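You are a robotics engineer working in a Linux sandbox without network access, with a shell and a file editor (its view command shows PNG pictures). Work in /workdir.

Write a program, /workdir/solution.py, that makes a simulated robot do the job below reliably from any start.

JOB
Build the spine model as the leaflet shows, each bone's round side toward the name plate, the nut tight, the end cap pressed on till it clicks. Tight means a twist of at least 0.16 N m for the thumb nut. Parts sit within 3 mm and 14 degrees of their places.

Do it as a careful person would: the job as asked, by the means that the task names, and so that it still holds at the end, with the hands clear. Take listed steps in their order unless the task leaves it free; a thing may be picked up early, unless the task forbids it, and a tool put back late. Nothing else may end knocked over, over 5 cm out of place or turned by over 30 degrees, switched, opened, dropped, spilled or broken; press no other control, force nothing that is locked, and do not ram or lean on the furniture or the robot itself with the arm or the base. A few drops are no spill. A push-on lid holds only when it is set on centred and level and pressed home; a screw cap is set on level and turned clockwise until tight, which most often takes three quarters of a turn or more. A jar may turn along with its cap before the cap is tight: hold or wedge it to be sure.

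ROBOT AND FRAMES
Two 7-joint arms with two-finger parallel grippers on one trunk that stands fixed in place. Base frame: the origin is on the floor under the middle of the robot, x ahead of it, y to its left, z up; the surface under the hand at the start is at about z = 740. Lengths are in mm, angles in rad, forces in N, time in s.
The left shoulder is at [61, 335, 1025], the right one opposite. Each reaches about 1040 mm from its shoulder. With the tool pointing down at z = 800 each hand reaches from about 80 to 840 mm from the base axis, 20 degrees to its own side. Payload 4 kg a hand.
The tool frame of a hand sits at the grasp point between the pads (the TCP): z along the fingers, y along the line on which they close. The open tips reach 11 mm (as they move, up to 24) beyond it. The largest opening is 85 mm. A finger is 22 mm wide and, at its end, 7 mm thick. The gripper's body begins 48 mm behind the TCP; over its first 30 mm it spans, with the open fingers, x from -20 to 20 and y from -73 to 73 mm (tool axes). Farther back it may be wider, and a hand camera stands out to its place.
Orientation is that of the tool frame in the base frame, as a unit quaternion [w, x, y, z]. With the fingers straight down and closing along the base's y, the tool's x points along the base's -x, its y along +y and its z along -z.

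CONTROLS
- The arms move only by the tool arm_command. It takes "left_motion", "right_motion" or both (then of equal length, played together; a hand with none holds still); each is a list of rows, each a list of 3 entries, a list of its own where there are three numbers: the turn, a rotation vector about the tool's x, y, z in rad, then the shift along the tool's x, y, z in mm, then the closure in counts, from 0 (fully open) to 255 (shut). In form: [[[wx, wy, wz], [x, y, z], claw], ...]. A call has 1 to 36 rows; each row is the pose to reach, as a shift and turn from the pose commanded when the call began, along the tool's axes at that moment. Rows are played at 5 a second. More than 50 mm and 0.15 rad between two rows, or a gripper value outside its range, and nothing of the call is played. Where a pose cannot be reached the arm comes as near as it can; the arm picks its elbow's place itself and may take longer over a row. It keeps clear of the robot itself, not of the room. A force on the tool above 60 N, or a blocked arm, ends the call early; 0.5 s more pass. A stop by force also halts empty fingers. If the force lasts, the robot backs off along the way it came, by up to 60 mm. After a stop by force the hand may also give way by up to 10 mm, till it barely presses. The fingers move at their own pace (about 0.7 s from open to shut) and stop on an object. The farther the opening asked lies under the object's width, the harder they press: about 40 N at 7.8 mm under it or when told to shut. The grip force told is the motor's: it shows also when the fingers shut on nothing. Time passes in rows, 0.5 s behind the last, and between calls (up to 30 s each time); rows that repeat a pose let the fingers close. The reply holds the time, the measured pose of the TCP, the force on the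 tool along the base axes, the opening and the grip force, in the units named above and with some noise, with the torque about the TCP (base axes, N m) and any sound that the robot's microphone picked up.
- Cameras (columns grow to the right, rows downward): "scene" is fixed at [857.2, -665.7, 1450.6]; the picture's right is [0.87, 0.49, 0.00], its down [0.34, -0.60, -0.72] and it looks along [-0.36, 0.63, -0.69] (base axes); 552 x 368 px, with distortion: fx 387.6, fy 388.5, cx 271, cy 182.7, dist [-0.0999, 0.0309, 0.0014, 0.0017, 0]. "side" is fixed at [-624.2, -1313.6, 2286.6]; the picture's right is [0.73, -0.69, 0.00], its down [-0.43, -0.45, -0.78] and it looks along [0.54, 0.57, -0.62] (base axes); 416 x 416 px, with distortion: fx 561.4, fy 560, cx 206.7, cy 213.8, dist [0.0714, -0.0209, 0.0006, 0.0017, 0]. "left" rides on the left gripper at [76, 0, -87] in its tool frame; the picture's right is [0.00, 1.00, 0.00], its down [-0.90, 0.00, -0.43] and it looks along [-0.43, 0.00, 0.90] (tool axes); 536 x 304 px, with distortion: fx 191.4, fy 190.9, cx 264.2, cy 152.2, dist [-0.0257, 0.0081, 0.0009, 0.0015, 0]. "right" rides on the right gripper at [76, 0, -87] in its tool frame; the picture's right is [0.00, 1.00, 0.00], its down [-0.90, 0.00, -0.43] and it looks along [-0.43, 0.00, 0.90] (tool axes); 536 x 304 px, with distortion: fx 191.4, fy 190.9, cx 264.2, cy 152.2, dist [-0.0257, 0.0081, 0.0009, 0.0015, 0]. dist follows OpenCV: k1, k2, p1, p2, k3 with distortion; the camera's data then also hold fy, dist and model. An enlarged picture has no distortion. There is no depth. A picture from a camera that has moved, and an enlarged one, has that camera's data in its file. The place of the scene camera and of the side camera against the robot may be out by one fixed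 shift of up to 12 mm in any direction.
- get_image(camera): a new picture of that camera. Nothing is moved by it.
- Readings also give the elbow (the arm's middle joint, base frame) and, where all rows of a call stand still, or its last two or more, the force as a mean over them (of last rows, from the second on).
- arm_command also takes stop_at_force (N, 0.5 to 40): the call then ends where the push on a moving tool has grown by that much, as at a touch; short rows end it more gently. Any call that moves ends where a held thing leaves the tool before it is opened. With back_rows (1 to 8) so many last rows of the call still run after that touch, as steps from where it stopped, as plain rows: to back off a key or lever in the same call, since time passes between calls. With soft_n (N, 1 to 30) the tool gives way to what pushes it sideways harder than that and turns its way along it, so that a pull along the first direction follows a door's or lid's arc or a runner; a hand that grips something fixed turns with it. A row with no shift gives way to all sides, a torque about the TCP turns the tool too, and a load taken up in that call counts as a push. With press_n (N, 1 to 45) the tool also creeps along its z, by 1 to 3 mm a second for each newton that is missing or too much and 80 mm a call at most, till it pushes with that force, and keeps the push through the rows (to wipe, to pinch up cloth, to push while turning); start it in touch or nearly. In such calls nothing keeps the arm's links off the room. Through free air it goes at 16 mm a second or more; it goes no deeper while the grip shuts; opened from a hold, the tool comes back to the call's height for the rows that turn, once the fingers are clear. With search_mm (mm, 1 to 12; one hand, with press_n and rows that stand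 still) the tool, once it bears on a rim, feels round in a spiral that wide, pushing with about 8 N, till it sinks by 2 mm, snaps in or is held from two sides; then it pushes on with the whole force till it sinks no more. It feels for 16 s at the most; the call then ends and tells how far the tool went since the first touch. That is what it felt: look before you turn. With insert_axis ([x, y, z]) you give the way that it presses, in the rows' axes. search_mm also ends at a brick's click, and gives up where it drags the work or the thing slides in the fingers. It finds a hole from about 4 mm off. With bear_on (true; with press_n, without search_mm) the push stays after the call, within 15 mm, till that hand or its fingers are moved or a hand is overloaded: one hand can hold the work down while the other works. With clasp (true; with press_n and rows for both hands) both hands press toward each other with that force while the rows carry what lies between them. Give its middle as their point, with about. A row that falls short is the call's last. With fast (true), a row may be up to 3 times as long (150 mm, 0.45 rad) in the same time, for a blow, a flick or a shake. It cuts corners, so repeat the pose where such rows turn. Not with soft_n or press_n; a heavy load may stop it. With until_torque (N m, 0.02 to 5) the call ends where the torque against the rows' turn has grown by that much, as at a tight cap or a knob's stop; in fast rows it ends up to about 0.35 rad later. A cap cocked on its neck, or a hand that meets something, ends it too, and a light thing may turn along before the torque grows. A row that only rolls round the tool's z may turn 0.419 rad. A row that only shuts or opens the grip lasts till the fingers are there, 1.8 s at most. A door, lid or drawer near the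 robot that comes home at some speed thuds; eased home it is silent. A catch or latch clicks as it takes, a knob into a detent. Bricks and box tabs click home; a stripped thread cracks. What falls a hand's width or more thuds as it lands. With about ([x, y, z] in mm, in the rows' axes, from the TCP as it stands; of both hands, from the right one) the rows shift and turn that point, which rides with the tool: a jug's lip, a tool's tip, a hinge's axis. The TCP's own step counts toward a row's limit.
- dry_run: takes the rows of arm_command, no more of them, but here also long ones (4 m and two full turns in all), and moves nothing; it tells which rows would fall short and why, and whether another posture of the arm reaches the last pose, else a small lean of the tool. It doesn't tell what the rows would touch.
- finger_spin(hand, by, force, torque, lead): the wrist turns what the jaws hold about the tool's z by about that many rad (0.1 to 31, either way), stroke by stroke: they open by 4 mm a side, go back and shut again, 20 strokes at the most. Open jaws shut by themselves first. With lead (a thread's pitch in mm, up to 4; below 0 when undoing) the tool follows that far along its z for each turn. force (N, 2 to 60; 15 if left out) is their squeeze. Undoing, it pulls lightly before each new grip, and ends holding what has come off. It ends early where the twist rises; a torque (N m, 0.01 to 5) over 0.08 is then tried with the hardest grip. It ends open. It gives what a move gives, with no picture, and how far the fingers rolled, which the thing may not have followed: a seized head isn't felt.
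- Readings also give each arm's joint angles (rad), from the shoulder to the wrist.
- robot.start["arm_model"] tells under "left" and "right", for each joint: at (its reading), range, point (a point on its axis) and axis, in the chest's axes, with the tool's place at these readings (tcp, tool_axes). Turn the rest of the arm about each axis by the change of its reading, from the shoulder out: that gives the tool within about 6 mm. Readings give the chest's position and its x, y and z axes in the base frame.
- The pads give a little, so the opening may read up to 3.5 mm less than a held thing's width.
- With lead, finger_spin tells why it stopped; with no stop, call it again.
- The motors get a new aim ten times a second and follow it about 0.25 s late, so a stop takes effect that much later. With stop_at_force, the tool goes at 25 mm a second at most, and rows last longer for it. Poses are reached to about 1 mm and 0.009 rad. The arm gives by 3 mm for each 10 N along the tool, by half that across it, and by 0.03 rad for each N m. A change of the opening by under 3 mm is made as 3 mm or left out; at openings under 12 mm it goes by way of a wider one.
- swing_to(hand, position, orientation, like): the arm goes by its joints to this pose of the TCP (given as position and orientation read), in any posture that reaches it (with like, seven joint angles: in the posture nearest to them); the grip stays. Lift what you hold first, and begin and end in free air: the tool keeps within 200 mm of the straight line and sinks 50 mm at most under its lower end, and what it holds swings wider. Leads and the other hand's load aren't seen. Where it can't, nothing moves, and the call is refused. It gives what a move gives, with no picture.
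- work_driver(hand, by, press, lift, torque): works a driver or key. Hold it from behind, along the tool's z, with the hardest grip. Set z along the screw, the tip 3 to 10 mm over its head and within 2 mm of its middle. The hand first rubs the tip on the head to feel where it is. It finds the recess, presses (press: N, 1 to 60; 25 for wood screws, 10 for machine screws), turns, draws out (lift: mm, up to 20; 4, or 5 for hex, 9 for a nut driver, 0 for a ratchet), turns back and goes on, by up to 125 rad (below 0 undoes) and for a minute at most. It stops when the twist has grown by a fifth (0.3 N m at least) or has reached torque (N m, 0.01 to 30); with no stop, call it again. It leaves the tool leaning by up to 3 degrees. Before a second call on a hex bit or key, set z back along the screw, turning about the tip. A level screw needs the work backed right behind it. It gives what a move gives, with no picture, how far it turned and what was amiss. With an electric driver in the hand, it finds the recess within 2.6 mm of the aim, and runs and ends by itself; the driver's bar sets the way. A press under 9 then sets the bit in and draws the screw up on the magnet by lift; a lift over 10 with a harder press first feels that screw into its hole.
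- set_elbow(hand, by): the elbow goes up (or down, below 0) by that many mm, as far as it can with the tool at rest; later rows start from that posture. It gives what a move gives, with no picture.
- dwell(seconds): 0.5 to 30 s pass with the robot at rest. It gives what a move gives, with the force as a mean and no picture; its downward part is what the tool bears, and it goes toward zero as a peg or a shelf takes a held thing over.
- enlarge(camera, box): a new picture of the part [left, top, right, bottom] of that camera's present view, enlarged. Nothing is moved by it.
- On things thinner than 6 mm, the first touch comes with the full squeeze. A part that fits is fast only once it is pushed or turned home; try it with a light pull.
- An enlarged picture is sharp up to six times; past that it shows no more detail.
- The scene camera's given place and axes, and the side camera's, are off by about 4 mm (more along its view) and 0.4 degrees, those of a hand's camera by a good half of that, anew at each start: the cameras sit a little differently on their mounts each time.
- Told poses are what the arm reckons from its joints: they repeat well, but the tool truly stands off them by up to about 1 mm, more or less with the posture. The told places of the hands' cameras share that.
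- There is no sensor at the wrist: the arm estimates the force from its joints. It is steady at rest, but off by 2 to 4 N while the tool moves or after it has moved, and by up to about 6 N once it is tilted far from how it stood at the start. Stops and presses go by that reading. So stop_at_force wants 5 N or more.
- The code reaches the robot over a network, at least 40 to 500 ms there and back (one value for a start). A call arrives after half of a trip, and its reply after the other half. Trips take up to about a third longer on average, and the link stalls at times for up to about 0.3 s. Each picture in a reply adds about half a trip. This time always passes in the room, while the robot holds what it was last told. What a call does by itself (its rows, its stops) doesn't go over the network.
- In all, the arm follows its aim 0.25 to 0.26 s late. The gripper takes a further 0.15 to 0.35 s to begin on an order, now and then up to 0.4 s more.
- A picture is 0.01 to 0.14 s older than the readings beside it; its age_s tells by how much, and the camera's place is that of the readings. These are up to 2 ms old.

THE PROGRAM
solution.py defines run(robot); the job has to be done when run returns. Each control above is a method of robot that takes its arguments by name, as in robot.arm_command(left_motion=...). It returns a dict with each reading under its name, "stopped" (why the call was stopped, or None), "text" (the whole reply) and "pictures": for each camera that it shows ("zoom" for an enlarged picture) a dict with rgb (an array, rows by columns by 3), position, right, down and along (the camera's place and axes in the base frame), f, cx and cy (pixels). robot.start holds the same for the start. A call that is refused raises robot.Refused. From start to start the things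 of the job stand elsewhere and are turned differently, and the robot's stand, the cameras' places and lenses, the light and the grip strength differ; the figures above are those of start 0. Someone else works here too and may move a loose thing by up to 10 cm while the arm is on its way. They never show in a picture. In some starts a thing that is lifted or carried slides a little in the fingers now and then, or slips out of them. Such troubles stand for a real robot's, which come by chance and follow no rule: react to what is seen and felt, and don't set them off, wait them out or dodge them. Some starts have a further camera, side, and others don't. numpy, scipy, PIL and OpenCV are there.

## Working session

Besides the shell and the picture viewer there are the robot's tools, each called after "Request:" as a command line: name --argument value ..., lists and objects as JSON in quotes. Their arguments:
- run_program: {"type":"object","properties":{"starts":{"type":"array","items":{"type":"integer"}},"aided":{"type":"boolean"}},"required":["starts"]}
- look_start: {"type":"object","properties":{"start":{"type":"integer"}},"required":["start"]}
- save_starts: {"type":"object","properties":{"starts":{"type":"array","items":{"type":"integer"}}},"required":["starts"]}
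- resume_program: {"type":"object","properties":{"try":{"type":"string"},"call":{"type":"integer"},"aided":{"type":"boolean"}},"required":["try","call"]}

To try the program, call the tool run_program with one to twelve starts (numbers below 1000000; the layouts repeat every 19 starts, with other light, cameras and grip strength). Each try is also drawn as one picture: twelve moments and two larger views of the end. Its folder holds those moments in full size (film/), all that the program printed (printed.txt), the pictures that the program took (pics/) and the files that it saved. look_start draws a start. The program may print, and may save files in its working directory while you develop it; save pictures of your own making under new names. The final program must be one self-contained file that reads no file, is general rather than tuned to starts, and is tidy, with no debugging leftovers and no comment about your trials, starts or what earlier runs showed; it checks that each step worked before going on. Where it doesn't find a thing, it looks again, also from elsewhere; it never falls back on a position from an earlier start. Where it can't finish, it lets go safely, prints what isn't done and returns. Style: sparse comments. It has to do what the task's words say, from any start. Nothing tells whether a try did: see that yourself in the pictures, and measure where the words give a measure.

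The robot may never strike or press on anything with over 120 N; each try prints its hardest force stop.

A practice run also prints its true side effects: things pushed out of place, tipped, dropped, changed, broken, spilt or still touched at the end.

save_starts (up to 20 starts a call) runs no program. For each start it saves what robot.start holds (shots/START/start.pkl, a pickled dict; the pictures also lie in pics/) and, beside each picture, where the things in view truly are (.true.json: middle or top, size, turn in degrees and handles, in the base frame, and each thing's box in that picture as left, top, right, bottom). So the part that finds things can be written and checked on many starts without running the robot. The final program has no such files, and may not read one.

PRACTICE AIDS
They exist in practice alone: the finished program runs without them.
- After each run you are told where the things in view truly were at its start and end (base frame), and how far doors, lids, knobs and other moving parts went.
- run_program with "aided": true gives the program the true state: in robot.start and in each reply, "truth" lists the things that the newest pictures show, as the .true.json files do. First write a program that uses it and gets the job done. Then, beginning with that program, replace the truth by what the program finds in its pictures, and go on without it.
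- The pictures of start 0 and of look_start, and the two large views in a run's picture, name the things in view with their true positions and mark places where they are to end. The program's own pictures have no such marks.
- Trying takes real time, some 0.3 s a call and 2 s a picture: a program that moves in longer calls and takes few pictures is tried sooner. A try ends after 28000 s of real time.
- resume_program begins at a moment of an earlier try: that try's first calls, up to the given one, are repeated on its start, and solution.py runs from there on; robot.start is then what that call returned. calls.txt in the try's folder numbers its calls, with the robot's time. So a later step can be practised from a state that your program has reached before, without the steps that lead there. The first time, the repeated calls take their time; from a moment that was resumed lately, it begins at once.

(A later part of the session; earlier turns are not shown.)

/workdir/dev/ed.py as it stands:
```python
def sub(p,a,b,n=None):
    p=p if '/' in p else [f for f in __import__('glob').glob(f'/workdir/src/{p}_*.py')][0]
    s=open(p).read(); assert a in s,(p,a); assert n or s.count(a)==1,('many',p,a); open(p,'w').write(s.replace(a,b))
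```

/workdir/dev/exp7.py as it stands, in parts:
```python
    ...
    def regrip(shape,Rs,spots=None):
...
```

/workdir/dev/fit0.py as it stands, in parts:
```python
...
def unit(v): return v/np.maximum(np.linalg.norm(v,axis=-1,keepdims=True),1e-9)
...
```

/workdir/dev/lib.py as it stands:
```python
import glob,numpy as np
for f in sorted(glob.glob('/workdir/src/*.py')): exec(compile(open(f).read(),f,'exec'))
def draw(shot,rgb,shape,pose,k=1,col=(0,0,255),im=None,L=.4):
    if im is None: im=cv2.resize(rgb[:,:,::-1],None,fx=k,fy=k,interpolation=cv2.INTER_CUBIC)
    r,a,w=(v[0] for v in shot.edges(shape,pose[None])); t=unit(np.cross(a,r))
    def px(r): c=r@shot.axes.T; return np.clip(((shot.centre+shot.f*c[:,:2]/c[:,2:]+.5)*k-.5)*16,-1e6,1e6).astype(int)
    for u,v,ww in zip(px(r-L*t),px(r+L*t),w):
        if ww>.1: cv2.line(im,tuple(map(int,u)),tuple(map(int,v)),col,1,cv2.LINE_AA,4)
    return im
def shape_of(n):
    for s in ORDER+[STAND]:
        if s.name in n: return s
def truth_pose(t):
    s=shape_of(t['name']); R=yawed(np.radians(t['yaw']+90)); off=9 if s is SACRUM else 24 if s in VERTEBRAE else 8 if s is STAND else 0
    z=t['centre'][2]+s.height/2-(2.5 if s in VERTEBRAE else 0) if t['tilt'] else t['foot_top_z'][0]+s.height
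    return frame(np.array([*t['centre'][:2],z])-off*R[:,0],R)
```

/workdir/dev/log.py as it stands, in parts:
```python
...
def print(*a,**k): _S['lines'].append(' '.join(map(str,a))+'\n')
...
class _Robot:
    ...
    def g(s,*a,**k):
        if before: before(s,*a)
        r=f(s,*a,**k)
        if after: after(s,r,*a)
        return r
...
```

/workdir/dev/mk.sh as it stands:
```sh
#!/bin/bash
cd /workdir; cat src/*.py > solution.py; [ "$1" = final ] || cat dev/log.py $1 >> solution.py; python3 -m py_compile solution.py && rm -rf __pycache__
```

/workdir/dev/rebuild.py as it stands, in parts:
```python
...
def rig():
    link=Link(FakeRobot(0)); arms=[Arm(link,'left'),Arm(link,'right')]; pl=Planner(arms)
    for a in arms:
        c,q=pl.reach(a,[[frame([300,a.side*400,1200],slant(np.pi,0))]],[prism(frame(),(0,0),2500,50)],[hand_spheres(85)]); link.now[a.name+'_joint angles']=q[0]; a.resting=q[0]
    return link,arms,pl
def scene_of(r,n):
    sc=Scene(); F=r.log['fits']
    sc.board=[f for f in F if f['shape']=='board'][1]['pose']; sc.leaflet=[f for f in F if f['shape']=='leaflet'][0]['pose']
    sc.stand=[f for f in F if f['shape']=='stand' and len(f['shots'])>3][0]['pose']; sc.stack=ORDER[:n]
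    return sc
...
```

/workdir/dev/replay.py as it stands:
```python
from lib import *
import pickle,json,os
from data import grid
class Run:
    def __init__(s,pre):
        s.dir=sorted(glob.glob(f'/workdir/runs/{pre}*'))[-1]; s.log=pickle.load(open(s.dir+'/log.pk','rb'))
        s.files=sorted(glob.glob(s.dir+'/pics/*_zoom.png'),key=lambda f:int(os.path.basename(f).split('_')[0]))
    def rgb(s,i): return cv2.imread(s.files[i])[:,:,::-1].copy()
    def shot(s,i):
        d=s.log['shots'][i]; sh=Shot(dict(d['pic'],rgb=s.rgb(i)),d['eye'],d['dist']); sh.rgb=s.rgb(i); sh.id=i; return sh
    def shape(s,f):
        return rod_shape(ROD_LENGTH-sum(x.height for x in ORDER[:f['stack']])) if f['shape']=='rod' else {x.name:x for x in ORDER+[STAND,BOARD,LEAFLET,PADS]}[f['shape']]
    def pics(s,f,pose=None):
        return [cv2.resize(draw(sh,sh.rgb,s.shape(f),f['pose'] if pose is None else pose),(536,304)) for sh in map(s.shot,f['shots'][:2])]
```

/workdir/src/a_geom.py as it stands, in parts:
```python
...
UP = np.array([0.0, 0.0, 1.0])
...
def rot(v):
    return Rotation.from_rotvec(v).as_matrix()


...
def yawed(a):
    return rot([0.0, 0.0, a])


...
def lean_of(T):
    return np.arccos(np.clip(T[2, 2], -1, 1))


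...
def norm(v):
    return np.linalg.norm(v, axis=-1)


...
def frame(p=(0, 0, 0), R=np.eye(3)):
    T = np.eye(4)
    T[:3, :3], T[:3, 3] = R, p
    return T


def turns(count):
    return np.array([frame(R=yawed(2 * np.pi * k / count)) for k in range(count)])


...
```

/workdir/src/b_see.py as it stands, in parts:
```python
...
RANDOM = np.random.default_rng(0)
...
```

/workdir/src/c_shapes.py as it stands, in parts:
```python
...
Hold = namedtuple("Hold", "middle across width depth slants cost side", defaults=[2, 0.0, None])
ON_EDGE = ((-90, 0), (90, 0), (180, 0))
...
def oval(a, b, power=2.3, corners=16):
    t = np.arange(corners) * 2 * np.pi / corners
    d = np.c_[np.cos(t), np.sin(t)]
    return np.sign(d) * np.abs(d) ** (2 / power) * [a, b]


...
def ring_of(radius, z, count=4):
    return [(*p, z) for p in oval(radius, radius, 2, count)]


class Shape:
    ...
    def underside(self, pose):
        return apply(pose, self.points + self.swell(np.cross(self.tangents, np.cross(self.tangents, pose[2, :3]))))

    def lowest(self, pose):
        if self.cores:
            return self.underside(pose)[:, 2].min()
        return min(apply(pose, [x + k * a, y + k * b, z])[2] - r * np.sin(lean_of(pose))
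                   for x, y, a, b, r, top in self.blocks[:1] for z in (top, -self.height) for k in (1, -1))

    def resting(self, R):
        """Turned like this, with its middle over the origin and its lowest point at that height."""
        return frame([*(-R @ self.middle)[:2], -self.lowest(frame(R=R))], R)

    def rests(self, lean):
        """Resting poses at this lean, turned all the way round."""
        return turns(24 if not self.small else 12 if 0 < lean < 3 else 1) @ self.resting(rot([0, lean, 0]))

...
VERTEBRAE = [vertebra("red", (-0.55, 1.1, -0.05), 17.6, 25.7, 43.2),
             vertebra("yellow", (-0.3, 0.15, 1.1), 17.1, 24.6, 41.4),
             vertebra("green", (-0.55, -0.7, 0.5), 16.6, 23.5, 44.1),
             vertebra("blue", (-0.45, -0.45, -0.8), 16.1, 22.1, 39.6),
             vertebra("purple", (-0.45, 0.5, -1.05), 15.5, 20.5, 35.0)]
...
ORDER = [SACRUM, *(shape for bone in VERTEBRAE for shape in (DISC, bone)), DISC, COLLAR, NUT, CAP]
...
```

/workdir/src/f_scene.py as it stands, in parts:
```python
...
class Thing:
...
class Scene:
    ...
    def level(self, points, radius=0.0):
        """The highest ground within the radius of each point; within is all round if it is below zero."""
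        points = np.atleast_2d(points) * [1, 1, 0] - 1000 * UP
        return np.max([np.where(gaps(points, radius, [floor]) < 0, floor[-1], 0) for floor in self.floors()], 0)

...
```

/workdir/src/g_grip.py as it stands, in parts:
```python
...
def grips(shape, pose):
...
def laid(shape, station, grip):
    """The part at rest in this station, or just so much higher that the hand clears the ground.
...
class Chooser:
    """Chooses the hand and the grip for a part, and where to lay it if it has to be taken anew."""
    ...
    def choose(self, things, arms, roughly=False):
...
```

Request:
resume_program --try "044_start125" --call 63 --aided true

```text
start 125: the program ran to its end; ended at 556 s after 205 calls; force stops 0; side effects: none; picture: runs/045_start125/film.png
truly, at the start (base frame, mm): sacrum middle [722.0, -152.0, 780.0], turned -127.0 degrees; spinal disc middle [390.0, -105.0, 744.0], turned -99.0 degrees; red-tipped vertebra middle [706.0, 197.0, 764.0], turned 139.0 degrees; spinal disc middle [365.0, -207.0, 744.0], turned 133.0 degrees; yellow-tipped vertebra middle [715.0, -279.0, 764.0], turned 116.0 degrees; spinal disc middle [495.0, -282.0, 753.0], turned -87.0 degrees; green-tipped vertebra middle [494.0, 308.0, 764.0], turned 28.0 degrees; spinal disc middle [446.0, 138.0, 749.0], turned -75.0 degrees; blue-tipped vertebra middle [405.0, 18.0, 755.0], turned 103.0 degrees; spinal disc middle [561.0, -280.0, 753.0], turned -40.0 degrees; purple-tipped vertebra middle [669.0, 351.0, 764.0], turned -67.0 degrees; spinal disc middle [533.0, -383.0, 744.0], turned -111.0 degrees; steel collar middle [741.0, -12.0, 753.0], turned 144.0 degrees; thumb nut middle [689.0, -44.0, 755.0], turned 58.0 degrees; end cap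 middle [747.0, 51.0, 757.0], turned -16.0 degrees; spine stand middle [560.0, 17.0, 892.0], turned -90.0 degrees
truly, at the end (base frame, mm): sacrum middle [559.0, 17.0, 794.0], turned -89.0 degrees; spinal disc middle [390.0, -105.0, 744.0], turned -99.0 degrees; red-tipped vertebra middle [706.0, 197.0, 764.0], turned 139.0 degrees; spinal disc middle [365.0, -207.0, 744.0], turned 133.0 degrees; yellow-tipped vertebra middle [715.0, -279.0, 764.0], turned 116.0 degrees; spinal disc middle [534.0, -110.0, 753.0], turned -168.0 degrees; green-tipped vertebra middle [494.0, 308.0, 764.0], turned 28.0 degrees; spinal disc middle [446.0, 138.0, 749.0], turned -75.0 degrees; blue-tipped vertebra middle [405.0, 18.0, 755.0], turned 103.0 degrees; spinal disc middle [561.0, -280.0, 753.0], turned -40.0 degrees; purple-tipped vertebra middle [669.0, 351.0, 764.0], turned -67.0 degrees; spinal disc middle [533.0, -383.0, 744.0], turned -111.0 degrees; steel collar middle [741.0, -12.0, 753.0], turned 144.0 degrees; thumb nut middle [689.0, -44.0, 755.0], turned 58.0 degrees; end cap middle [747.0, 51.0, 757.0], turned -16.0 degrees
['arm_model', 'chest axes', 'chest position', 'left_contact_force', 'left_elbow', 'left_grip_width', 'left_gripper_force', 'left_joint angles', 'left_mean force', 'left_orientation', 'left_position', 'left_wrist_torque', 'pictures', "right joints allow a turn about the tool's z of", 'right_contact_force', 'right_elbow', 'right_grip_width', 'right_gripper_force', 'right_joint angles', 'right_mean force', 'right_orientation', 'right_position', 'right_wrist_torque', 'stopped', 't', 'text', 'truth'] []
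calls 203 cpu 276 troubles 1 | The end cap has not clicked.
```

```bash
cd /workdir && grep -v "find_\|calibr" runs/045_start125/log.txt | cut -c1-170
```

```text
[205|51] SURVEY #22 stand (552.2 17.7 763) (0.5) gre(494 307) blu(405 18) red(706 197) pur(669 351) yel(716 -279) dis(447 137) dis(534 -384) dis(561 -280) dis(535 -112) d
[247|59]   measure sacrum 0.36/0.46 d (-0.3 -0.2 0) (0 0 0) # 22
[247|59]   measured True sacrum (428.9 -265.5 774.7) (0.26 0.03 -0.96) 0.36 # 22
[247|59] PICK sacrum left pitch 152 w 29.6 at (428.9 -265.5 774.7) lean 165 ASIDE
[266|65]   pick sacrum 0.33/0.59 d (-0.4 0.5 0.3) (0 0 0) # 24
[269|67]   held 29.2 22.5
[304|83]   measure sacrum 0.24/0.44 d (0.4 1.5 0) (-10 -2 -1) # 25
[304|83]   measured False sacrum (390 -343 788.1) (0.47 -0.88 0) -0.01 # 25
Trouble: the sacrum is not where it was seen.
[388|139] SURVEY #53 stand (551.1 17.9 763) (0.4) gre(494 308) red(705 197) pur(669 351) blu(405 18) dis(447 137) dis(562 -280) dis(535 -111) dis(365 -207) dis(534 -384) 
[429|146]   measure sacrum 0.50/0.45 d (3 -1.7 0) (0 4 0) # 53
[429|146]   measured True sacrum (407.4 -304.8 770.3) (0.98 -0.05 -0.18) 0.5 # 53
[429|146] PICK sacrum right pitch 65 w 42.8 at (407.4 -304.8 770.3) lean 100 ASIDE
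[444|151]   pick sacrum 0.30/0.56 d (-0.2 0.5 0.6) (0 0 1) # 55
[447|153]   held 42.8 29.4
[461|158]   touch (0.5 0.3 4.8) (-2.5 1.6 -3.6)
[485|172]   measure sacrum 0.68/0.71 d (0.2 0.3 0) (0 0 0) # 56
[485|172]   measured True sacrum (380.7 -357.9 769.8) (0 0 1) 0.68 # 56
[497|177]   measure sacrum 0.68/0.68 d (-0.3 0 0) (0 0 0) # 58
[497|177]   measured True sacrum (380.7 -357.8 769.8) (0 0 1) 0.68 # 58
[497|177] PICK sacrum right pitch 45 w 29.6 at (380.7 -357.8 769.8) lean 0 
[512|182]   pick sacrum 0.58/0.71 d (-0.6 0.5 -0.1) (0 0 1) # 60
[515|184]   held 29.6 29.2
[523|191]   in_hand sacrum 0.56/0.65 d (-0.1 1 -0.2) (0 0 -1) # 63
[523|191]   in_hand sacrum 0.57/0.67 d (-0.2 1.3 -0.9) (0 -2 -2) # 63
[542|196]   touch (0 0.4 4.1) (-0.4 -1.1 0.2)
[542|196]   lowered True (0 0.4 0.1) F (-0.4 -1.1 0.2) w 29.6 rod (551.6 17.2)
[545|200]   mount sacrum 0.41/0.50 d (-0.1 0.3 0.2) (0 0 0) # 64
Not on the rod: disc, red-tipped vertebra, disc, yellow-tipped vertebra, disc, green-tipped vertebra, disc, blue-tipped vertebra, disc, purple-tipped vertebra, disc, stee
The thumb nut is not tight.
The end cap has not clicked.
```

View /workdir/runs/045_start125/film.png

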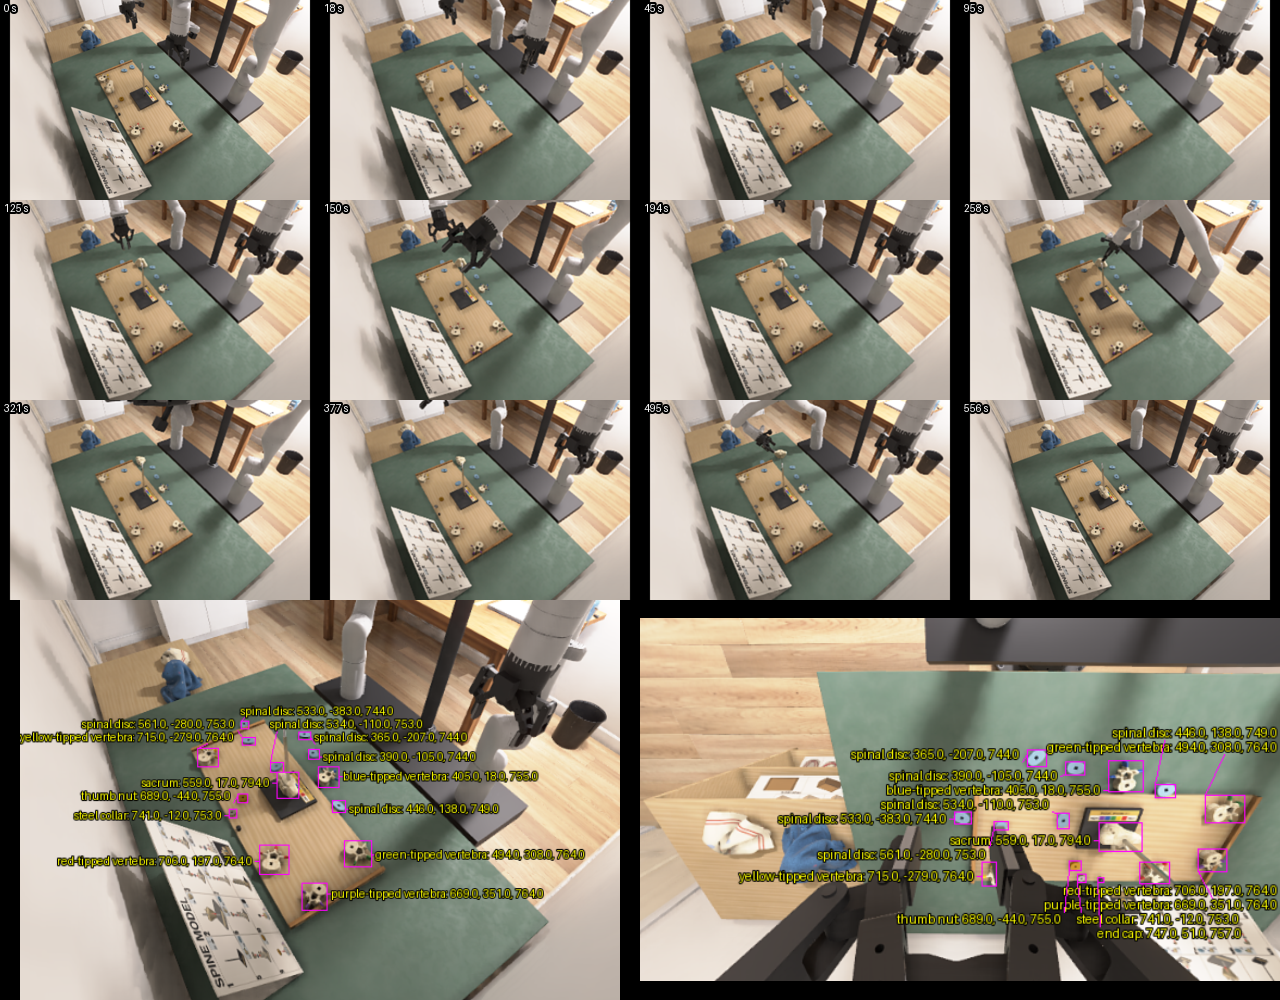

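```bash
cd /workdir && cp -r src bak/v11 && grep -v "find_\|calibr" runs/044_start132/log.txt | sed -n 18,75p | sed -E 's/(SURVEY #[0-9]+).*(red\([-0-9 ]*\)L?[0-9]*).*/\1 \2/' | cut -c1-130
```

```text
[187|97]   in_hand disc 0.74/0.85 d (-0.9 0.1 0.3) (0 -4 0) # 34
[203|102]   touch (0 0 3.8) (1.6 2.1 3.6)
[203|102]   lowered True (0 0 -0.2) F (1.6 2.1 3.6) w 46.0 rod (602.1 -82.7)
[207|106]   mount disc 0.64/0.67 d (-0.6 -0.3 -0.2) (0 0 0) # 35
[225|115]   measure red-ti 0.73/0.70 d (-0.2 0.4 0) (0 0 0) # 36
[225|115]   measured True red-ti (748.5 42.1 761.5) (0 0 1) 0.73 # 36
[225|115] PICK red-tipped vertebra left pitch 52 w 50.8 at (748.5 42.1 761.5) lean 0 
[238|120]   pick red-ti 0.62/0.71 d (-0.1 -0.2 -0.7) (0 0 0) # 38
[241|122]   held 50.8 35.9
[244|124] STOP swing_to stopped (left hand): the held thing left the tool; the commanded pose is now the measured one
[244|124] HEARD thud
Trouble: the left arm did not arrive (stopped (left hand): the held thing left the tool; the commanded pose is now the measured on
The red-tipped vertebra slipped out of the fingers.
[315|170] SURVEY #59 red(765 83)
[348|177]   measure red-ti 0.73/0.65 d (0.2 0 0) (0 0 0) # 59
[348|177]   measured True red-ti (763 85.1 761.5) (0 0 1) 0.73 # 59
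[348|177] PICK red-tipped vertebra right pitch 30 w 9.2 at (763 85.1 761.5) lean 0 ASIDE
[362|182]   pick red-ti 0.60/0.78 d (0.5 -0.6 -0.2) (0 0 0) # 61
[364|184] STOP arm_command stopped in row 3 (right hand): the held thing left the tool; the commanded pose is now the measured one
Trouble: the right hand was stopped (stopped in row 3 (right hand): the held thing left the tool; the commanded pose is now the me
The red-tipped vertebra slipped out of the fingers.
[446|234] SURVEY #82 stand (602.7 -83.8 763) (-0.1) blu(474 -67) gre(497 71) pur(696 191) dis(547 -383) dis(544 -300) dis(451 -315
Trouble: the red-tipped vertebra is not to be seen.
[537|281] SURVEY #108 red(757 66)
[575|289]   check_rod red-ti 0.05/0.33 d (-3.1 3 -6.2) (1 0 3) # 108
[582|295]   check_rod red-ti 0.03/0.24 d (8.5 1.6 0.6) (0 1 -155) # 110
[608|306]   check_rod red-ti 0.05/0.28 d (-2.2 0.2 -1.2) (1 1 174) # 112
[632|316]   measure red-ti 0.72/0.75 d (0 0 0) (0 0 0) # 114
[632|316]   measured True red-ti (756.4 68 761.5) (0 0 1) 0.72 # 114
[632|316] PICK red-tipped vertebra right pitch 45 w 9.2 at (756.4 68 761.5) lean 0 ASIDE
[646|321]   pick red-ti 0.56/0.74 d (0.4 -0.2 0.2) (0 0 0) # 116
[650|323]   held 9.2 41.3
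[692|342]   measure red-ti 0.66/0.70 d (0 0 0) (0 0 0) # 117
[692|342]   measured True red-ti (756.9 66.9 761.5) (0 0 1) 0.66 # 117
[692|342] PICK red-tipped vertebra left pitch 58 w 50.8 at (756.9 66.9 761.5) lean 0 
[706|347]   pick red-ti 0.63/0.70 d (-0.2 0 -0.8) (0 0 0) # 119
[709|349]   held 50.8 32.2
[735|361]   in_hand red-ti 0.48/0.77 d (-1.9 0 -0.6) (0 0 -5) # 122
[735|361]   in_hand red-ti 0.49/0.78 d (-1.7 -0.1 -1) (0 0 -5) # 122
[751|366]   lowered True (-0.3 0.4 -1) F (1.4 0.8 6.9) w 50.4 rod (602.5 -83.6)
[755|370]   mount red-ti 0.38/0.66 d (-0.5 0.6 -1.2) (0 0 0) # 123
[764|376]   measure disc 0.94/0.56 d (-0.2 0.2 0) (0 0 -1) # 124
[764|376]   measured True disc (451.1 -313.4 744.5) (0 0 1) 0.94 # 124
[764|376] PICK disc left pitch 52 w 34.0 at (451.1 -313.4 744.5) lean 0 
[772|381]   pick disc 0.87/0.82 d (0 -0.3 -0.2) (0 0 0) # 126
[776|383]   held 34.0 32.3
[789|392]   in_hand disc 0.67/0.72 d (-0.2 0.1 -0.2) (0 0 1) # 129
[789|392]   in_hand disc 0.68/0.83 d (-0.2 0 -1.1) (0 -1 1) # 129
[804|397]   touch (0 -0.1 4.2) (3.1 1.8 -0.9)
[804|397]   lowered True (0 -0.1 0.2) F (3.1 1.8 -0.9) w 34.0 rod (601.5 -83.1)
[808|401]   mount disc 0.43/0.67 d (0.4 -0.2 0) (0 0 0) # 130
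[841|414]   measure yellow 0.70/0.71 d (0.2 0 0) (0 0 0) # 131
[841|414]   measured True yellow (720.4 -408.4 761.5) (0 0 1) 0.7 # 131
[841|414] PICK yellow-tipped vertebra right pitch 52 w 48.6 at (720.4 -408.4 761.5) lean 0 
[854|419]   pick yellow 0.63/0.77 d (0.2 0 -0.2) (0 0 0) # 133
[858|421]   held 48.7 36.5
[869|429]   in_hand yellow 0.52/0.57 d (0.1 0.1 -0.5) (0 0 0) # 136
[869|429]   in_hand yellow 0.51/0.79 d (1 0.1 -1.4) (0 3 0) # 136
```

```bash
cd /workdir && export OMP_NUM_THREADS=1 OPENBLAS_NUM_THREADS=1 && cat > dev/t54.py <<'E'
from lib import *
from scipy.spatial import ConvexHull
def ball(c,r,t=1,n=60):
    d=unit(np.random.default_rng(1).normal(size=(400,3))); return np.array(c)+d*r*np.array([1,1,t])
def vert(a,b,span):
    P=[np.c_[oval(a,b,corners=48),np.full(48,z)] for z in(-1.3,-23.7)]+[np.c_[oval(a-1.2,b-1.2,corners=48),np.full(48,z)] for z in(0,-25)]
    for s in(1,-1):
        P+=[ball([a+13.1,s*(span-2.7),-6.8],2.85,1.6),ball([a+18.5,s*(.52*b+4.4),.6],4.1),ball([a+18.5,s*(.3*b+3),-23],3.8)]
    P+=[ball([a+41.4,0,-14],4,2.4)]
    return np.vstack(P)
def sac():
    P=[np.c_[oval(18.2,25.5,corners=48),np.full(48,-.3)],np.c_[oval(13.3,20.7,corners=48)-[3.3,0],np.full(48,-59.5)],ball([20.3,0,-20],10.3),ball([16,0,-48],6.4)]
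    for s in(1,-1): P+=[ball([3.8,38*s,-14.4],13.4),ball([28.2,17*s,-2.2],4.4),ball([.2,17.5*s,-51],8)]
    return np.vstack(P)
def basins(P,com):
    P=P[ConvexHull(P).vertices]-com; g=np.random.default_rng(0); d=unit(g.normal(size=(1500,3)))
    h=lambda d:(d@P.T).max(-1)
    for s in np.r_[np.full(150,.06),np.full(150,.03),np.full(100,.008)]:
        e=unit(d[:,None]+s*g.normal(size=(len(d),6,3))); v=h(e); k=v.argmin(1); e=e[np.arange(len(d)),k]; d=np.where((v.min(1)<h(d))[:,None],e,d)
    d[:,1]=np.abs(d[:,1]); left=np.ones(len(d),bool); out=[]
    while left.any():
        i=np.flatnonzero(left)[0]; m=left&(d@d[i]>.985); left&=~m; out.append((m.mean(),-d[m].mean(0),h(d[m]).mean()))
    for p,u,hh in sorted(out,key=lambda o:-o[0])[:9]: print(f'  {p:.2f} up {u.round(2)} lean {np.degrees(np.arccos(u[2]/norm(u))):.0f} com height {hh:.1f}')
for n,v in (('red',(17.6,25.7,43.2)),('purple',(15.5,20.5,35))):
    for cx in (6,9,13): print(n,cx); basins(vert(*v),np.array([cx,0,-12.5]))
print('sacrum'); basins(sac(),np.array([3,0,-25]))
E
dev/py dev/t54.py; grep -h "measured True" runs/0[234]*/log.txt | grep -v "(0 0 1)" | awk '{print $4,$8,$9,$10}' | grep -v "^disc\|thumb\|steel\|end" | tr -d '()' | awk '$4<0.9{printf "%s %.1f %.1f %.1f\n",$1,$2,$3,$4}' | sort | uniq -c | head -40
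```

```text
red 6
  0.41 up [ 0.03 -0.    1.  ] lean 2 com height 13.3
  0.38 up [ 0.09 -0.   -1.  ] lean 175 com height 14.5
  0.21 up [ 1.   -0.03 -0.  ] lean 90 com height 23.6
red 9
  0.43 up [ 0.03 -0.    1.  ] lean 2 com height 13.4
  0.38 up [ 0.09 -0.   -1.  ] lean 175 com height 14.7
  0.11 up [ 1.   -0.03  0.  ] lean 90 com height 26.6
  0.08 up [ 0.46 -0.89  0.  ] lean 90 com height 28.9
red 13
  0.44 up [ 0.03 -0.    1.  ] lean 2 com height 13.5
  0.39 up [ 0.09 -0.   -1.  ] lean 175 com height 15.1
  0.09 up [ 0.46 -0.89  0.  ] lean 90 com height 30.8
  0.08 up [ 1.   -0.03 -0.  ] lean 90 com height 30.6
purple 6
  0.40 up [ 0.04 -0.    1.  ] lean 2 com height 13.2
  0.35 up [ 0.1 -0.  -1. ] lean 174 com height 14.4
  0.13 up [ 0.42 -0.91  0.  ] lean 90 com height 22.7
  0.12 up [ 1.   -0.03  0.  ] lean 90 com height 21.5
purple 9
  0.42 up [ 0.04 -0.    1.  ] lean 2 com height 13.4
  0.37 up [ 0.1 -0.  -1. ] lean 174 com height 14.7
  0.13 up [ 0.42 -0.91  0.  ] lean 90 com height 24.0
  0.09 up [ 1.   -0.03  0.  ] lean 90 com height 24.5
purple 13
  0.44 up [ 0.04 -0.    1.  ] lean 2 com height 13.5
  0.38 up [ 0.1 -0.  -1. ] lean 174 com height 15.1
  0.13 up [ 0.42 -0.91  0.  ] lean 90 com height 25.6
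  0.05 up [ 1.   -0.03  0.  ] lean 90 com height 28.5
sacrum
  0.38 up [ 1.   -0.03  0.03] lean 88 com height 20.5
  0.32 up [-0.94 -0.21  0.28] lean 74 com height 25.0
  0.20 up [ 0.05 -0.   -1.  ] lean 177 com height 25.8
  0.07 up [-0.86 -0.38  0.33] lean 71 com height 25.2
  0.04 up [-0. -0.  1.] lean 0 com height 34.5
      1 red-ti 0.1 -0.0 -1.0
      1 red-ti 1.0 -0.1 0.0
      1 red-ti 1.0 0.1 -0.0
      1 sacrum -0.9 -0.2 0.3
      3 sacrum -0.9 0.3 0.3
      1 sacrum 0.3 0.0 -1.0
      1 sacrum 1.0 -0.1 -0.0
      1 sacrum 1.0 -0.1 -0.2
      1 sacrum 1.0 0.1 -0.0
      2 sacrum 1.0 0.1 -0.1
      1 yellow 0.1 -0.0 -1.0
     22 yellow 0.1 0.0 -1.0
      2 yellow 1.0 0.1 0.0
```

```bash
cd /workdir && cat dev/exp7.py; grep -n "leans\|\.rests\|stations" src/*.py | cut -c1-170
```

```text
# ---- drag some parts, upturn the nut, then the job
def _run(robot):
    job=Job(robot); sc=job.scene; ch=job.chooser
    for arm in job.arms:
        arm.move(shifted(arm.pose, max(0, SURVEY_Z - arm.pose[2, 3]) * UP)); arm.resting = arm.joints
    job.survey()
    def get(shape): return [t for t in sc.loose if t.shape is shape][0]
    def drag(shape):
        t=get(shape)
        try:
            job.inspect(ch.only_to_look(t,job.arms)); a=t.middle; job.drag(t); b=t.middle
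            t.pose=shifted(t.pose,(a-b)*.2); ok=job.inspect(ch.only_to_look(t,job.arms))
            _print('drag',shape.name,_r(a,0),'meant',_r(b-a,0),'went',ok,_r(t.middle-a,0),round(np.degrees(lean_of(t.pose))))
            if not ok: job.survey(); _print('  found',_r(get(shape).middle-a,0))
        except Trouble as e: _print('drag trouble',shape.name,e)
    def regrip(shape,Rs,spots=None):
        t=get(shape)
        try:
            job.inspect(ch.only_to_look(t,job.arms))
            offered=[g for g in grips(shape,t.pose) if any(shape.lowest(laid(shape,R,g))<12 for R in Rs)]
            plans=ch.pickings(t,t.pose,offered,job.arms); best=None
            for spot in (spots or [])+sc.free_spots(t)[:4]:
                for plan in plans[:10]+plans[10::len(plans)//15+1]:
                    poses=np.vstack([frame(spot)@turns(12)@x for R in Rs for x in [laid(shape,R,plan.grip)] if shape.lowest(x)<12])
                    c,q=ch.laying(plan.arm,t,plan.grip,poses); c=c+plan.cost
                    if c.min()<(best[0] if best else np.inf): best=(c.min(),plan._replace(aside=poses[c.argmin()]))
                if best: break
            if not best: return _print('no plan',shape.name)
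            job.pick(best[1]); job.lay_down(); _print('laid',shape.name,_r(t.middle-sc.stand[:3,3],0),round(np.degrees(lean_of(t.pose))))
        except Trouble as e:
            _print('setup trouble',shape.name,e)
            if job.held: job.lay_down() if job.holding else job.let_go()
    for v in VERTEBRAE[:2]: regrip(v,[rot([0,-np.pi/2,0])])
    regrip(VERTEBRAE[0],[rot([0,np.radians(-173),0])])
    _say('SETUP DONE'); _print('setup ends at call',_S['n'])
    job.knows_table=False
    for arm in job.arms: job.rest(arm)
    for k in range(30):
        if len(sc.stack)<5: job.attempt(job.step)
    job.finish()
src/a_geom.py:89:    """These axes tipped by the shortest way till their z leans by that much."""
src/c_shapes.py:100:    turns: in how many ways it fits on the rod. leans: at which angles it may be found lying.
src/c_shapes.py:101:    stations: the lean and the roll with which it may be laid down on its way to standing upright.
src/c_shapes.py:105:    def __init__(self, name, edges, spots=(), height=0.0, blocks=((0,) * 6,), holds=(), turns=1, leans=(0,),
src/c_shapes.py:106:                 stations=(), cores=()):
src/c_shapes.py:108:        self.turns, self.leans = turns, np.radians(leans)
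src/c_shapes.py:109:        self.stations = [rot([0, lean, 0]) @ yawed(roll) for lean, roll in np.radians([(0, 0), *stations])]
src/c_shapes.py:180:                 leans=(0, -90, -173), stations=((-90, 0), (-173, 0)),
src/c_shapes.py:205:    leans=(0, 75, -93, -177), stations=((-93, 0), (-90, 62), (-90, -62), (75, 0)),
src/f_scene.py:15:    def stations(self):
src/f_scene.py:17:        return self.shape.stations[:None if lean_of(self.pose) > 0.9 else 1]
src/f_scene.py:106:                rests = np.vstack([shape.rests(lean) for lean in shape.leans])
src/f_scene.py:109:                seeds = self.resting_on(shot, holes, shape.rests(0), [0, 0, 0])
src/f_scene.py:121:        for lean in bone.leans[1:] if len(rays) else ():
src/f_scene.py:122:            seeds = self.resting_on(shot, rays, bone.rests(lean), bone.middle)
src/f_scene.py:156:        lean = min(shape.leans, key=lambda lean: abs(lean - lean_of(pose))) if shape.small and even else 0
src/f_scene.py:171:        for rests in map(shape.rests, shape.leans if len(shape.leans) > 1 else ()):
src/g_grip.py:138:        rests = [laid(thing.shape, station, grip) for station in thing.stations]
src/g_grip.py:163:    def by_regrip(self, thing, pose, arms, stations):
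src/g_grip.py:166:        for k, station in enumerate(stations):
src/g_grip.py:169:                if tips or self.direct(thing, aside, both) or self.by_regrip(thing, aside, both, stations[:k]):
src/g_grip.py:181:            helps = self.direct(thing, there, arms) or self.by_regrip(thing, there, arms, thing.stations)
src/g_grip.py:198:                lambda thing: self.by_regrip(thing, thing.pose, arms, thing.stations),
src/h_job.py:297:        leans = np.repeat([0, 0.1, 0.2, 0.3], 12)
src/h_job.py:298:        poses = [frame(top, slant(k * np.pi / 6, lean)) @ frame([0, 0, -tip_reach(0)]) for k, lean in enumerate(leans)]
src/h_job.py:300:        arm, way = self.enter([(arm, ways, 15 * leans) for arm in self.arms], 0)
```

```bash
cd /workdir && export OMP_NUM_THREADS=1 OPENBLAS_NUM_THREADS=1 && cat > /tmp/e.py <<'E'
from ed import sub
sub('c',"ON_EDGE = ((-90, 0), (90, 0), (180, 0))","ON_EDGE = (-90, 90, 180)")
sub('c','''def ring_of(radius, z, count=4):
    return [(*p, z) for p in oval(radius, radius, 2, count)]
''','''def ring_of(radius, z, count=4):
    return [(*p, z) for p in oval(radius, radius, 2, count)]


def lying(angles):
    """A part's axes from its lean, or its lean and roll, in degrees."""
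    lean, roll = np.radians(np.r_[angles, 0][:2])
    return rot([0, lean, 0]) @ yawed(roll)
''')
sub('c',"""leans: at which angles it may be found lying.
    stations: the lean and the roll with which it may be laid down on its way to standing upright.""",
"""lies: at which angles it may be found, if not upright.
    stations: at which angles it may be laid down on its way to standing upright.""")
sub('c',"turns=1, leans=(0,),","turns=1, lies=(),")
sub('c',"""        self.turns, self.leans = turns, np.radians(leans)
        self.stations = [rot([0, lean, 0]) @ yawed(roll) for lean, roll in np.radians([(0, 0), *stations])]
""","""        self.turns = turns
        self.lies, self.stations = ([lying(angles) for angles in (0, *ways)] for ways in (lies, stations))
""")
sub('c','''    def rests(self, lean):
        """Resting poses at this lean, turned all the way round."""
        return turns(24 if not self.small else 12 if 0 < lean < 3 else 1) @ self.resting(rot([0, lean, 0]))''',
'''    def rests(self, lie):
        """Resting poses in this lie, turned all the way round."""
        return turns(24 if not self.small else 12 if abs(lie[2, 2]) < 0.99 else 1) @ self.resting(lie)''')
sub('c',"""2 * b - 0.6, 10, 0, 0.0, -UP)]""","""2 * b - 0.6, 10, 0, 0.0, -UP),
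                  *(Hold((0, 0, -12.5), (0, 0, way), 25, 8, 0, 0.0, (0, side, 0)) for side in (1, -1))]""")
sub('c',"leans=(0, -90, -173), stations=((-90, 0), (-173, 0)),","lies=(-90, -173, (-90, 64), (-90, -64)), stations=(-90, -173, (-45, 64), (-45, -64)),")
sub('c',"leans=(0, 75, -93, -177), stations=((-93, 0), (-90, 62), (-90, -62), (75, 0)),","lies=(75, -93, -177), stations=(-93, (-90, 62), (-90, -62), 75),")
sub('c',"12, (0, 45, 90), ON_EDGE","12, (45, 90), ON_EDGE")
sub('c',"(0, 45, 90, 135, 180), ON","(45, 90, 135, 180), ON")
sub('c',"(0, 90, 135, 180), ON","(90, 135, 180), ON")
sub('f',"[shape.rests(lean) for lean in shape.leans]","[shape.rests(lie) for lie in shape.lies]")
sub('f',"shape.rests(0), [0","shape.rests(shape.lies[0]), [0")
sub('f',"for lean in bone.leans[1:] if","for lie in bone.lies[1:] if")
sub('f',"bone.rests(lean), bone","bone.rests(lie), bone")
sub('f',"min(shape.leans, key=","min(map(lean_of, shape.lies), key=")
sub('f',"map(shape.rests, shape.leans if len(shape.leans) > 1 else ())","map(shape.rests, shape.lies if len(shape.lies) > 1 else ())")
E
dev/py /tmp/e.py; cat > dev/t55.py <<'E'
from rebuild import *
import time
link,arms,pl=rig(); r=Run('044_start125')
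for n,lie in((2,(-90,64)),(10,(-90,-64)),(4,-90),(6,-173)):
  shape=ORDER[n]; sc=scene_of(r,n); ch=Chooser(pl,sc); out=[]
  for k in range(7):
    while 1:
        p=RANDOM.uniform([330,-350,0],[770,350,0]); p[2]=sc.level(p,shape.radius)[0]
        if p[2]<760: break
    t=Thing(shape,frame(p,yawed(RANDOM.uniform(0,7)))@shape.resting(lying(lie))); sc.loose=[t]; t0=time.time()
    try: pn=ch.choose([t],arms); o='rod' if pn.aside is None else f'w{pn.grip.width:.0f} {np.degrees(lean_of(pn.aside)):.0f}/{np.degrees(np.arcsin(pn.aside[2,1])):.0f}+{shape.lowest(pn.aside)-sc.level(pn.aside[:3,3])[0]:.0f} {(pn.aside@pn.grip.tool)[2,2]:.2f}'
    except Beyond: o=f'BEYOND{p[:2].round()}'
    out.append(f'{o}({time.time()-t0:.0f}s)')
  print(shape.name[:4],lie,*out,sep=' | ',flush=True)
E
dev/py dev/t55.py
```

```text
red- | (-90, 64) | w25 90/0+0 -0.66(1s) | w25 90/0+0 -0.66(1s) | w25 90/0+0 -0.66(1s) | w25 90/0+0 -0.66(1s) | w25 90/0+0 -0.66(1s) | BEYOND[ 756. -112.](0s) | w25 90/0+0 -0.66(0s)
purp | (-90, -64) | w25 90/0+0 -0.66(1s) | w25 90/0+0 -0.66(1s) | w25 90/0+0 -0.66(1s) | w25 90/0+0 -0.66(1s) | w25 90/0+0 -0.66(1s) | w25 90/0+0 -0.66(1s) | BEYOND[757.  72.](0s)
yell | -90 | w9 0/0+4 -0.71(0s) | w9 90/0+0 -0.97(1s) | w9 90/0+0 -1.00(1s) | w9 90/0+0 -0.82(1s) | w9 0/0+3 -0.57(0s) | w9 0/0+4 -0.79(0s) | w9 0/0+4 -0.71(0s)
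gree | -173 | w9 90/0+0 -0.82(1s) | w46 90/0+5 -0.37(1s) | w9 90/0+0 -0.86(1s) | w46 173/0+0 -0.97(1s) | w9 90/0+0 -0.60(1s) | w9 90/0+0 -0.60(1s) | w9 90/0+0 -0.60(1s)
```

```bash
cd /workdir && export OMP_NUM_THREADS=1 OPENBLAS_NUM_THREADS=1 && cat > /tmp/e.py <<'E'
from ed import sub
sub('c',"stations=(-90, -173, (-45, 64), (-45, -64)),","stations=(-90, -173),")
sub('dev/exp7.py',"""    for v in VERTEBRAE[:2]: regrip(v,[rot([0,-np.pi/2,0])])
    regrip(VERTEBRAE[0],[rot([0,np.radians(-173),0])])
""","""    for v in VERTEBRAE[:2]: regrip(v,[lying((-90,64)),lying((-90,-64))])
""")
E
dev/py /tmp/e.py; dev/mk.sh dev/exp7.py; cat > /tmp/t.py <<'E'
from rebuild import *
for s in VERTEBRAE[::4]:
  for roll in (56,60,64,68):
    p=s.resting(lying((-90,roll))); u=s.underside(p); print(s.name[:3],roll,'body',u[:72,2].min().round(1),'tip',u[96:,2].min().round(1),end=' | ')
  print([ (round(g.width),round(s.lowest(laid(s,lying((-90,64)),g)),1)) for g in grips(s,frame())][::2])
E
dev/py /tmp/t.py
```

```text
red 56 body 0.0 tip 4.5 | red 60 body 0.0 tip 1.5 | red 64 body 1.4 tip 0.0 | red 68 body 4.1 tip 0.0 | [(51, np.float64(37.1)), (51, np.float64(46.1)), (51, np.float64(67.8)), (51, np.float64(97.1)), (51, np.float64(120.5)), (51, np.float64(129.7)), (51, np.float64(136.4)), (51, np.float64(72.6)), (51, np.float64(54.4)), (51, np.float64(37.1)), (51, np.float64(37.0)), (51, np.float64(46.1)), (51, np.float64(67.9)), (51, np.float64(95.5)), (51, np.float64(120.5)), (51, np.float64(130.4)), (51, np.float64(137.7)), (51, np.float64(72.7)), (51, np.float64(54.4)), (51, np.float64(37.0)), (9, np.float64(3.9)), (9, np.float64(0.0)), (9, np.float64(0.0)), (9, np.float64(0.0))]
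pur 56 body 0.0 tip 5.8 | pur 60 body 0.0 tip 3.1 | pur 64 body 0.0 tip 0.4 | pur 68 body 2.1 tip 0.0 | [(40, np.float64(43.0)), (40, np.float64(52.2)), (40, np.float64(74.1)), (40, np.float64(103.5)), (40, np.float64(127.2)), (40, np.float64(136.4)), (40, np.float64(143.1)), (40, np.float64(78.9)), (40, np.float64(60.5)), (40, np.float64(43.0)), (40, np.float64(42.9)), (40, np.float64(52.2)), (40, np.float64(74.2)), (40, np.float64(102.0)), (40, np.float64(127.2)), (40, np.float64(137.1)), (40, np.float64(144.4)), (40, np.float64(79.0)), (40, np.float64(60.5)), (40, np.float64(42.9)), (9, np.float64(11.0)), (9, np.float64(3.4)), (9, np.float64(0.3)), (9, np.float64(0.0))]
```

```bash
cd /workdir && sed -i 's/(-90, 64), (-90, -64)/(-90, 63), (-90, -63)/' src/c_shapes.py && sed -i 's/64))/63))/g' dev/exp7.py && grep -n "63" dev/exp7.py && dev/mk.sh dev/exp7.py
```

```text
35:    for v in VERTEBRAE[:2]: regrip(v,[lying((-90,63)),lying((-90,-63))])
```

Request:
run_program --starts '[2,8]' --aided true

```text
start 2: the program ran to its end; ended at 832 s after 417 calls; force stops 0; side effects: none; picture: runs/046_start2/film.png
truly, at the start (base frame, mm): sacrum middle [677.0, -237.0, 780.0], turned -82.0 degrees; spinal disc middle [580.0, 33.0, 753.0], turned -92.0 degrees; red-tipped vertebra middle [722.0, 46.0, 764.0], turned 129.0 degrees; spinal disc middle [433.0, -304.0, 744.0], turned 173.0 degrees; yellow-tipped vertebra middle [707.0, -375.0, 764.0], turned 121.0 degrees; spinal disc middle [336.0, -418.0, 744.0], turned -109.0 degrees; green-tipped vertebra middle [449.0, 189.0, 761.0], turned 179.0 degrees; spinal disc middle [558.0, -204.0, 753.0], turned 130.0 degrees; blue-tipped vertebra middle [398.0, 92.0, 755.0], turned 93.0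 degrees; spinal disc middle [565.0, -300.0, 753.0], turned -81.0 degrees; purple-tipped vertebra middle [681.0, 220.0, 764.0], turned 176.0 degrees; spinal disc middle [549.0, -399.0, 753.0], turned 56.0 degrees; steel collar middle [695.0, -51.0, 753.0], turned 147.0 degrees; thumb nut middle [754.0, -196.0, 755.0], turned 107.0 degrees; end cap middle [752.0, -69.0, 757.0], turned 147.0 degrees; spine stand middle [560.0, -83.0, 892.0], turned -90.0 degrees
truly, at the end (base frame, mm): sacrum middle [559.0, -83.0, 794.0], turned -89.0 degrees; spinal disc middle [580.0, 33.0, 753.0], turned -92.0 degrees; red-tipped vertebra middle [575.0, -83.0, 847.0], turned -90.0 degrees; spinal disc middle [552.0, -83.0, 861.0], turned 90.0 degrees; yellow-tipped vertebra middle [575.0, -81.0, 881.0], turned -86.0 degrees; spinal disc middle [336.0, -418.0, 744.0], turned -109.0 degrees; green-tipped vertebra middle [449.0, 189.0, 761.0], turned 179.0 degrees; spinal disc middle [558.0, -204.0, 753.0], turned 130.0 degrees; blue-tipped vertebra middle [398.0, 92.0, 755.0], turned 93.0 degrees; spinal disc middle [565.0, -300.0, 753.0], turned -81.0 degrees; purple-tipped vertebra middle [681.0, 220.0, 764.0], turned 176.0 degrees; spinal disc middle [551.0, -83.0, 827.0], turned 90.0 degrees; steel collar middle [695.0, -51.0, 753.0], turned 147.0 degrees; thumb nut middle [754.0, -196.0, 755.0], turned 107.0 degrees; end cap middle [752.0, -69.0, 757.0], turned 147.0 degrees
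no plan red-tipped vertebra
laid yellow-tipped vertebra (138 -300 20) 90
setup ends at call 70
calls 417 cpu 261 troubles 1 | The end cap has not clicked.

start 8: the program ran to its end; ended at 877 s after 435 calls; force stops 0; side effects: none; picture: runs/046_start8/film.png
truly, at the start (base frame, mm): sacrum middle [677.0, -137.0, 780.0], turned -82.0 degrees; spinal disc middle [495.0, -101.0, 753.0], turned 119.0 degrees; red-tipped vertebra middle [703.0, 162.0, 764.0], turned -170.0 degrees; spinal disc middle [390.0, -206.0, 744.0], turned -109.0 degrees; yellow-tipped vertebra middle [670.0, -299.0, 764.0], turned -96.0 degrees; spinal disc middle [469.0, -272.0, 753.0], turned -121.0 degrees; green-tipped vertebra middle [367.0, 197.0, 755.0], turned 87.0 degrees; spinal disc middle [565.0, -118.0, 753.0], turned -94.0 degrees; blue-tipped vertebra middle [572.0, 264.0, 764.0], turned 101.0 degrees; spinal disc middle [565.0, -200.0, 753.0], turned -81.0 degrees; purple-tipped vertebra middle [683.0, 293.0, 764.0], turned -79.0 degrees; spinal disc middle [530.0, -417.0, 744.0], turned -141.0 degrees; steel collar middle [741.0, 62.0, 753.0], turned 87.0 degrees; thumb nut middle [767.0, -82.0, 752.0], turned 120.0 degrees; end cap middle [749.0, 16.0, 757.0], turned -177.0 degrees; spine stand middle [560.0, 17.0, 892.0], turned -90.0 degrees
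truly, at the end (base frame, mm): sacrum middle [560.0, 17.0, 794.0], turned -89.0 degrees; spinal disc middle [495.0, -101.0, 753.0], turned 119.0 degrees; red-tipped vertebra middle [576.0, 17.0, 847.0], turned -90.0 degrees; spinal disc middle [390.0, -206.0, 744.0], turned -109.0 degrees; yellow-tipped vertebra middle [575.0, 17.0, 881.0], turned -90.0 degrees; spinal disc middle [552.0, 17.0, 861.0], turned -90.0 degrees; green-tipped vertebra middle [367.0, 197.0, 755.0], turned 87.0 degrees; spinal disc middle [552.0, 17.0, 827.0], turned -90.0 degrees; blue-tipped vertebra middle [572.0, 264.0, 764.0], turned 101.0 degrees; spinal disc middle [565.0, -200.0, 753.0], turned -81.0 degrees; purple-tipped vertebra middle [683.0, 293.0, 764.0], turned -79.0 degrees; spinal disc middle [530.0, -417.0, 744.0], turned -141.0 degrees; steel collar middle [741.0, 62.0, 753.0], turned 87.0 degrees; thumb nut middle [767.0, -82.0, 752.0], turned 120.0 degrees; end cap middle [749.0, 16.0, 757.0], turned -177.0 degrees
laid red-tipped vertebra (150 144 22) 90
no plan yellow-tipped vertebra
setup ends at call 84
calls 435 cpu 324 troubles 2 | The end cap has not clicked.
```

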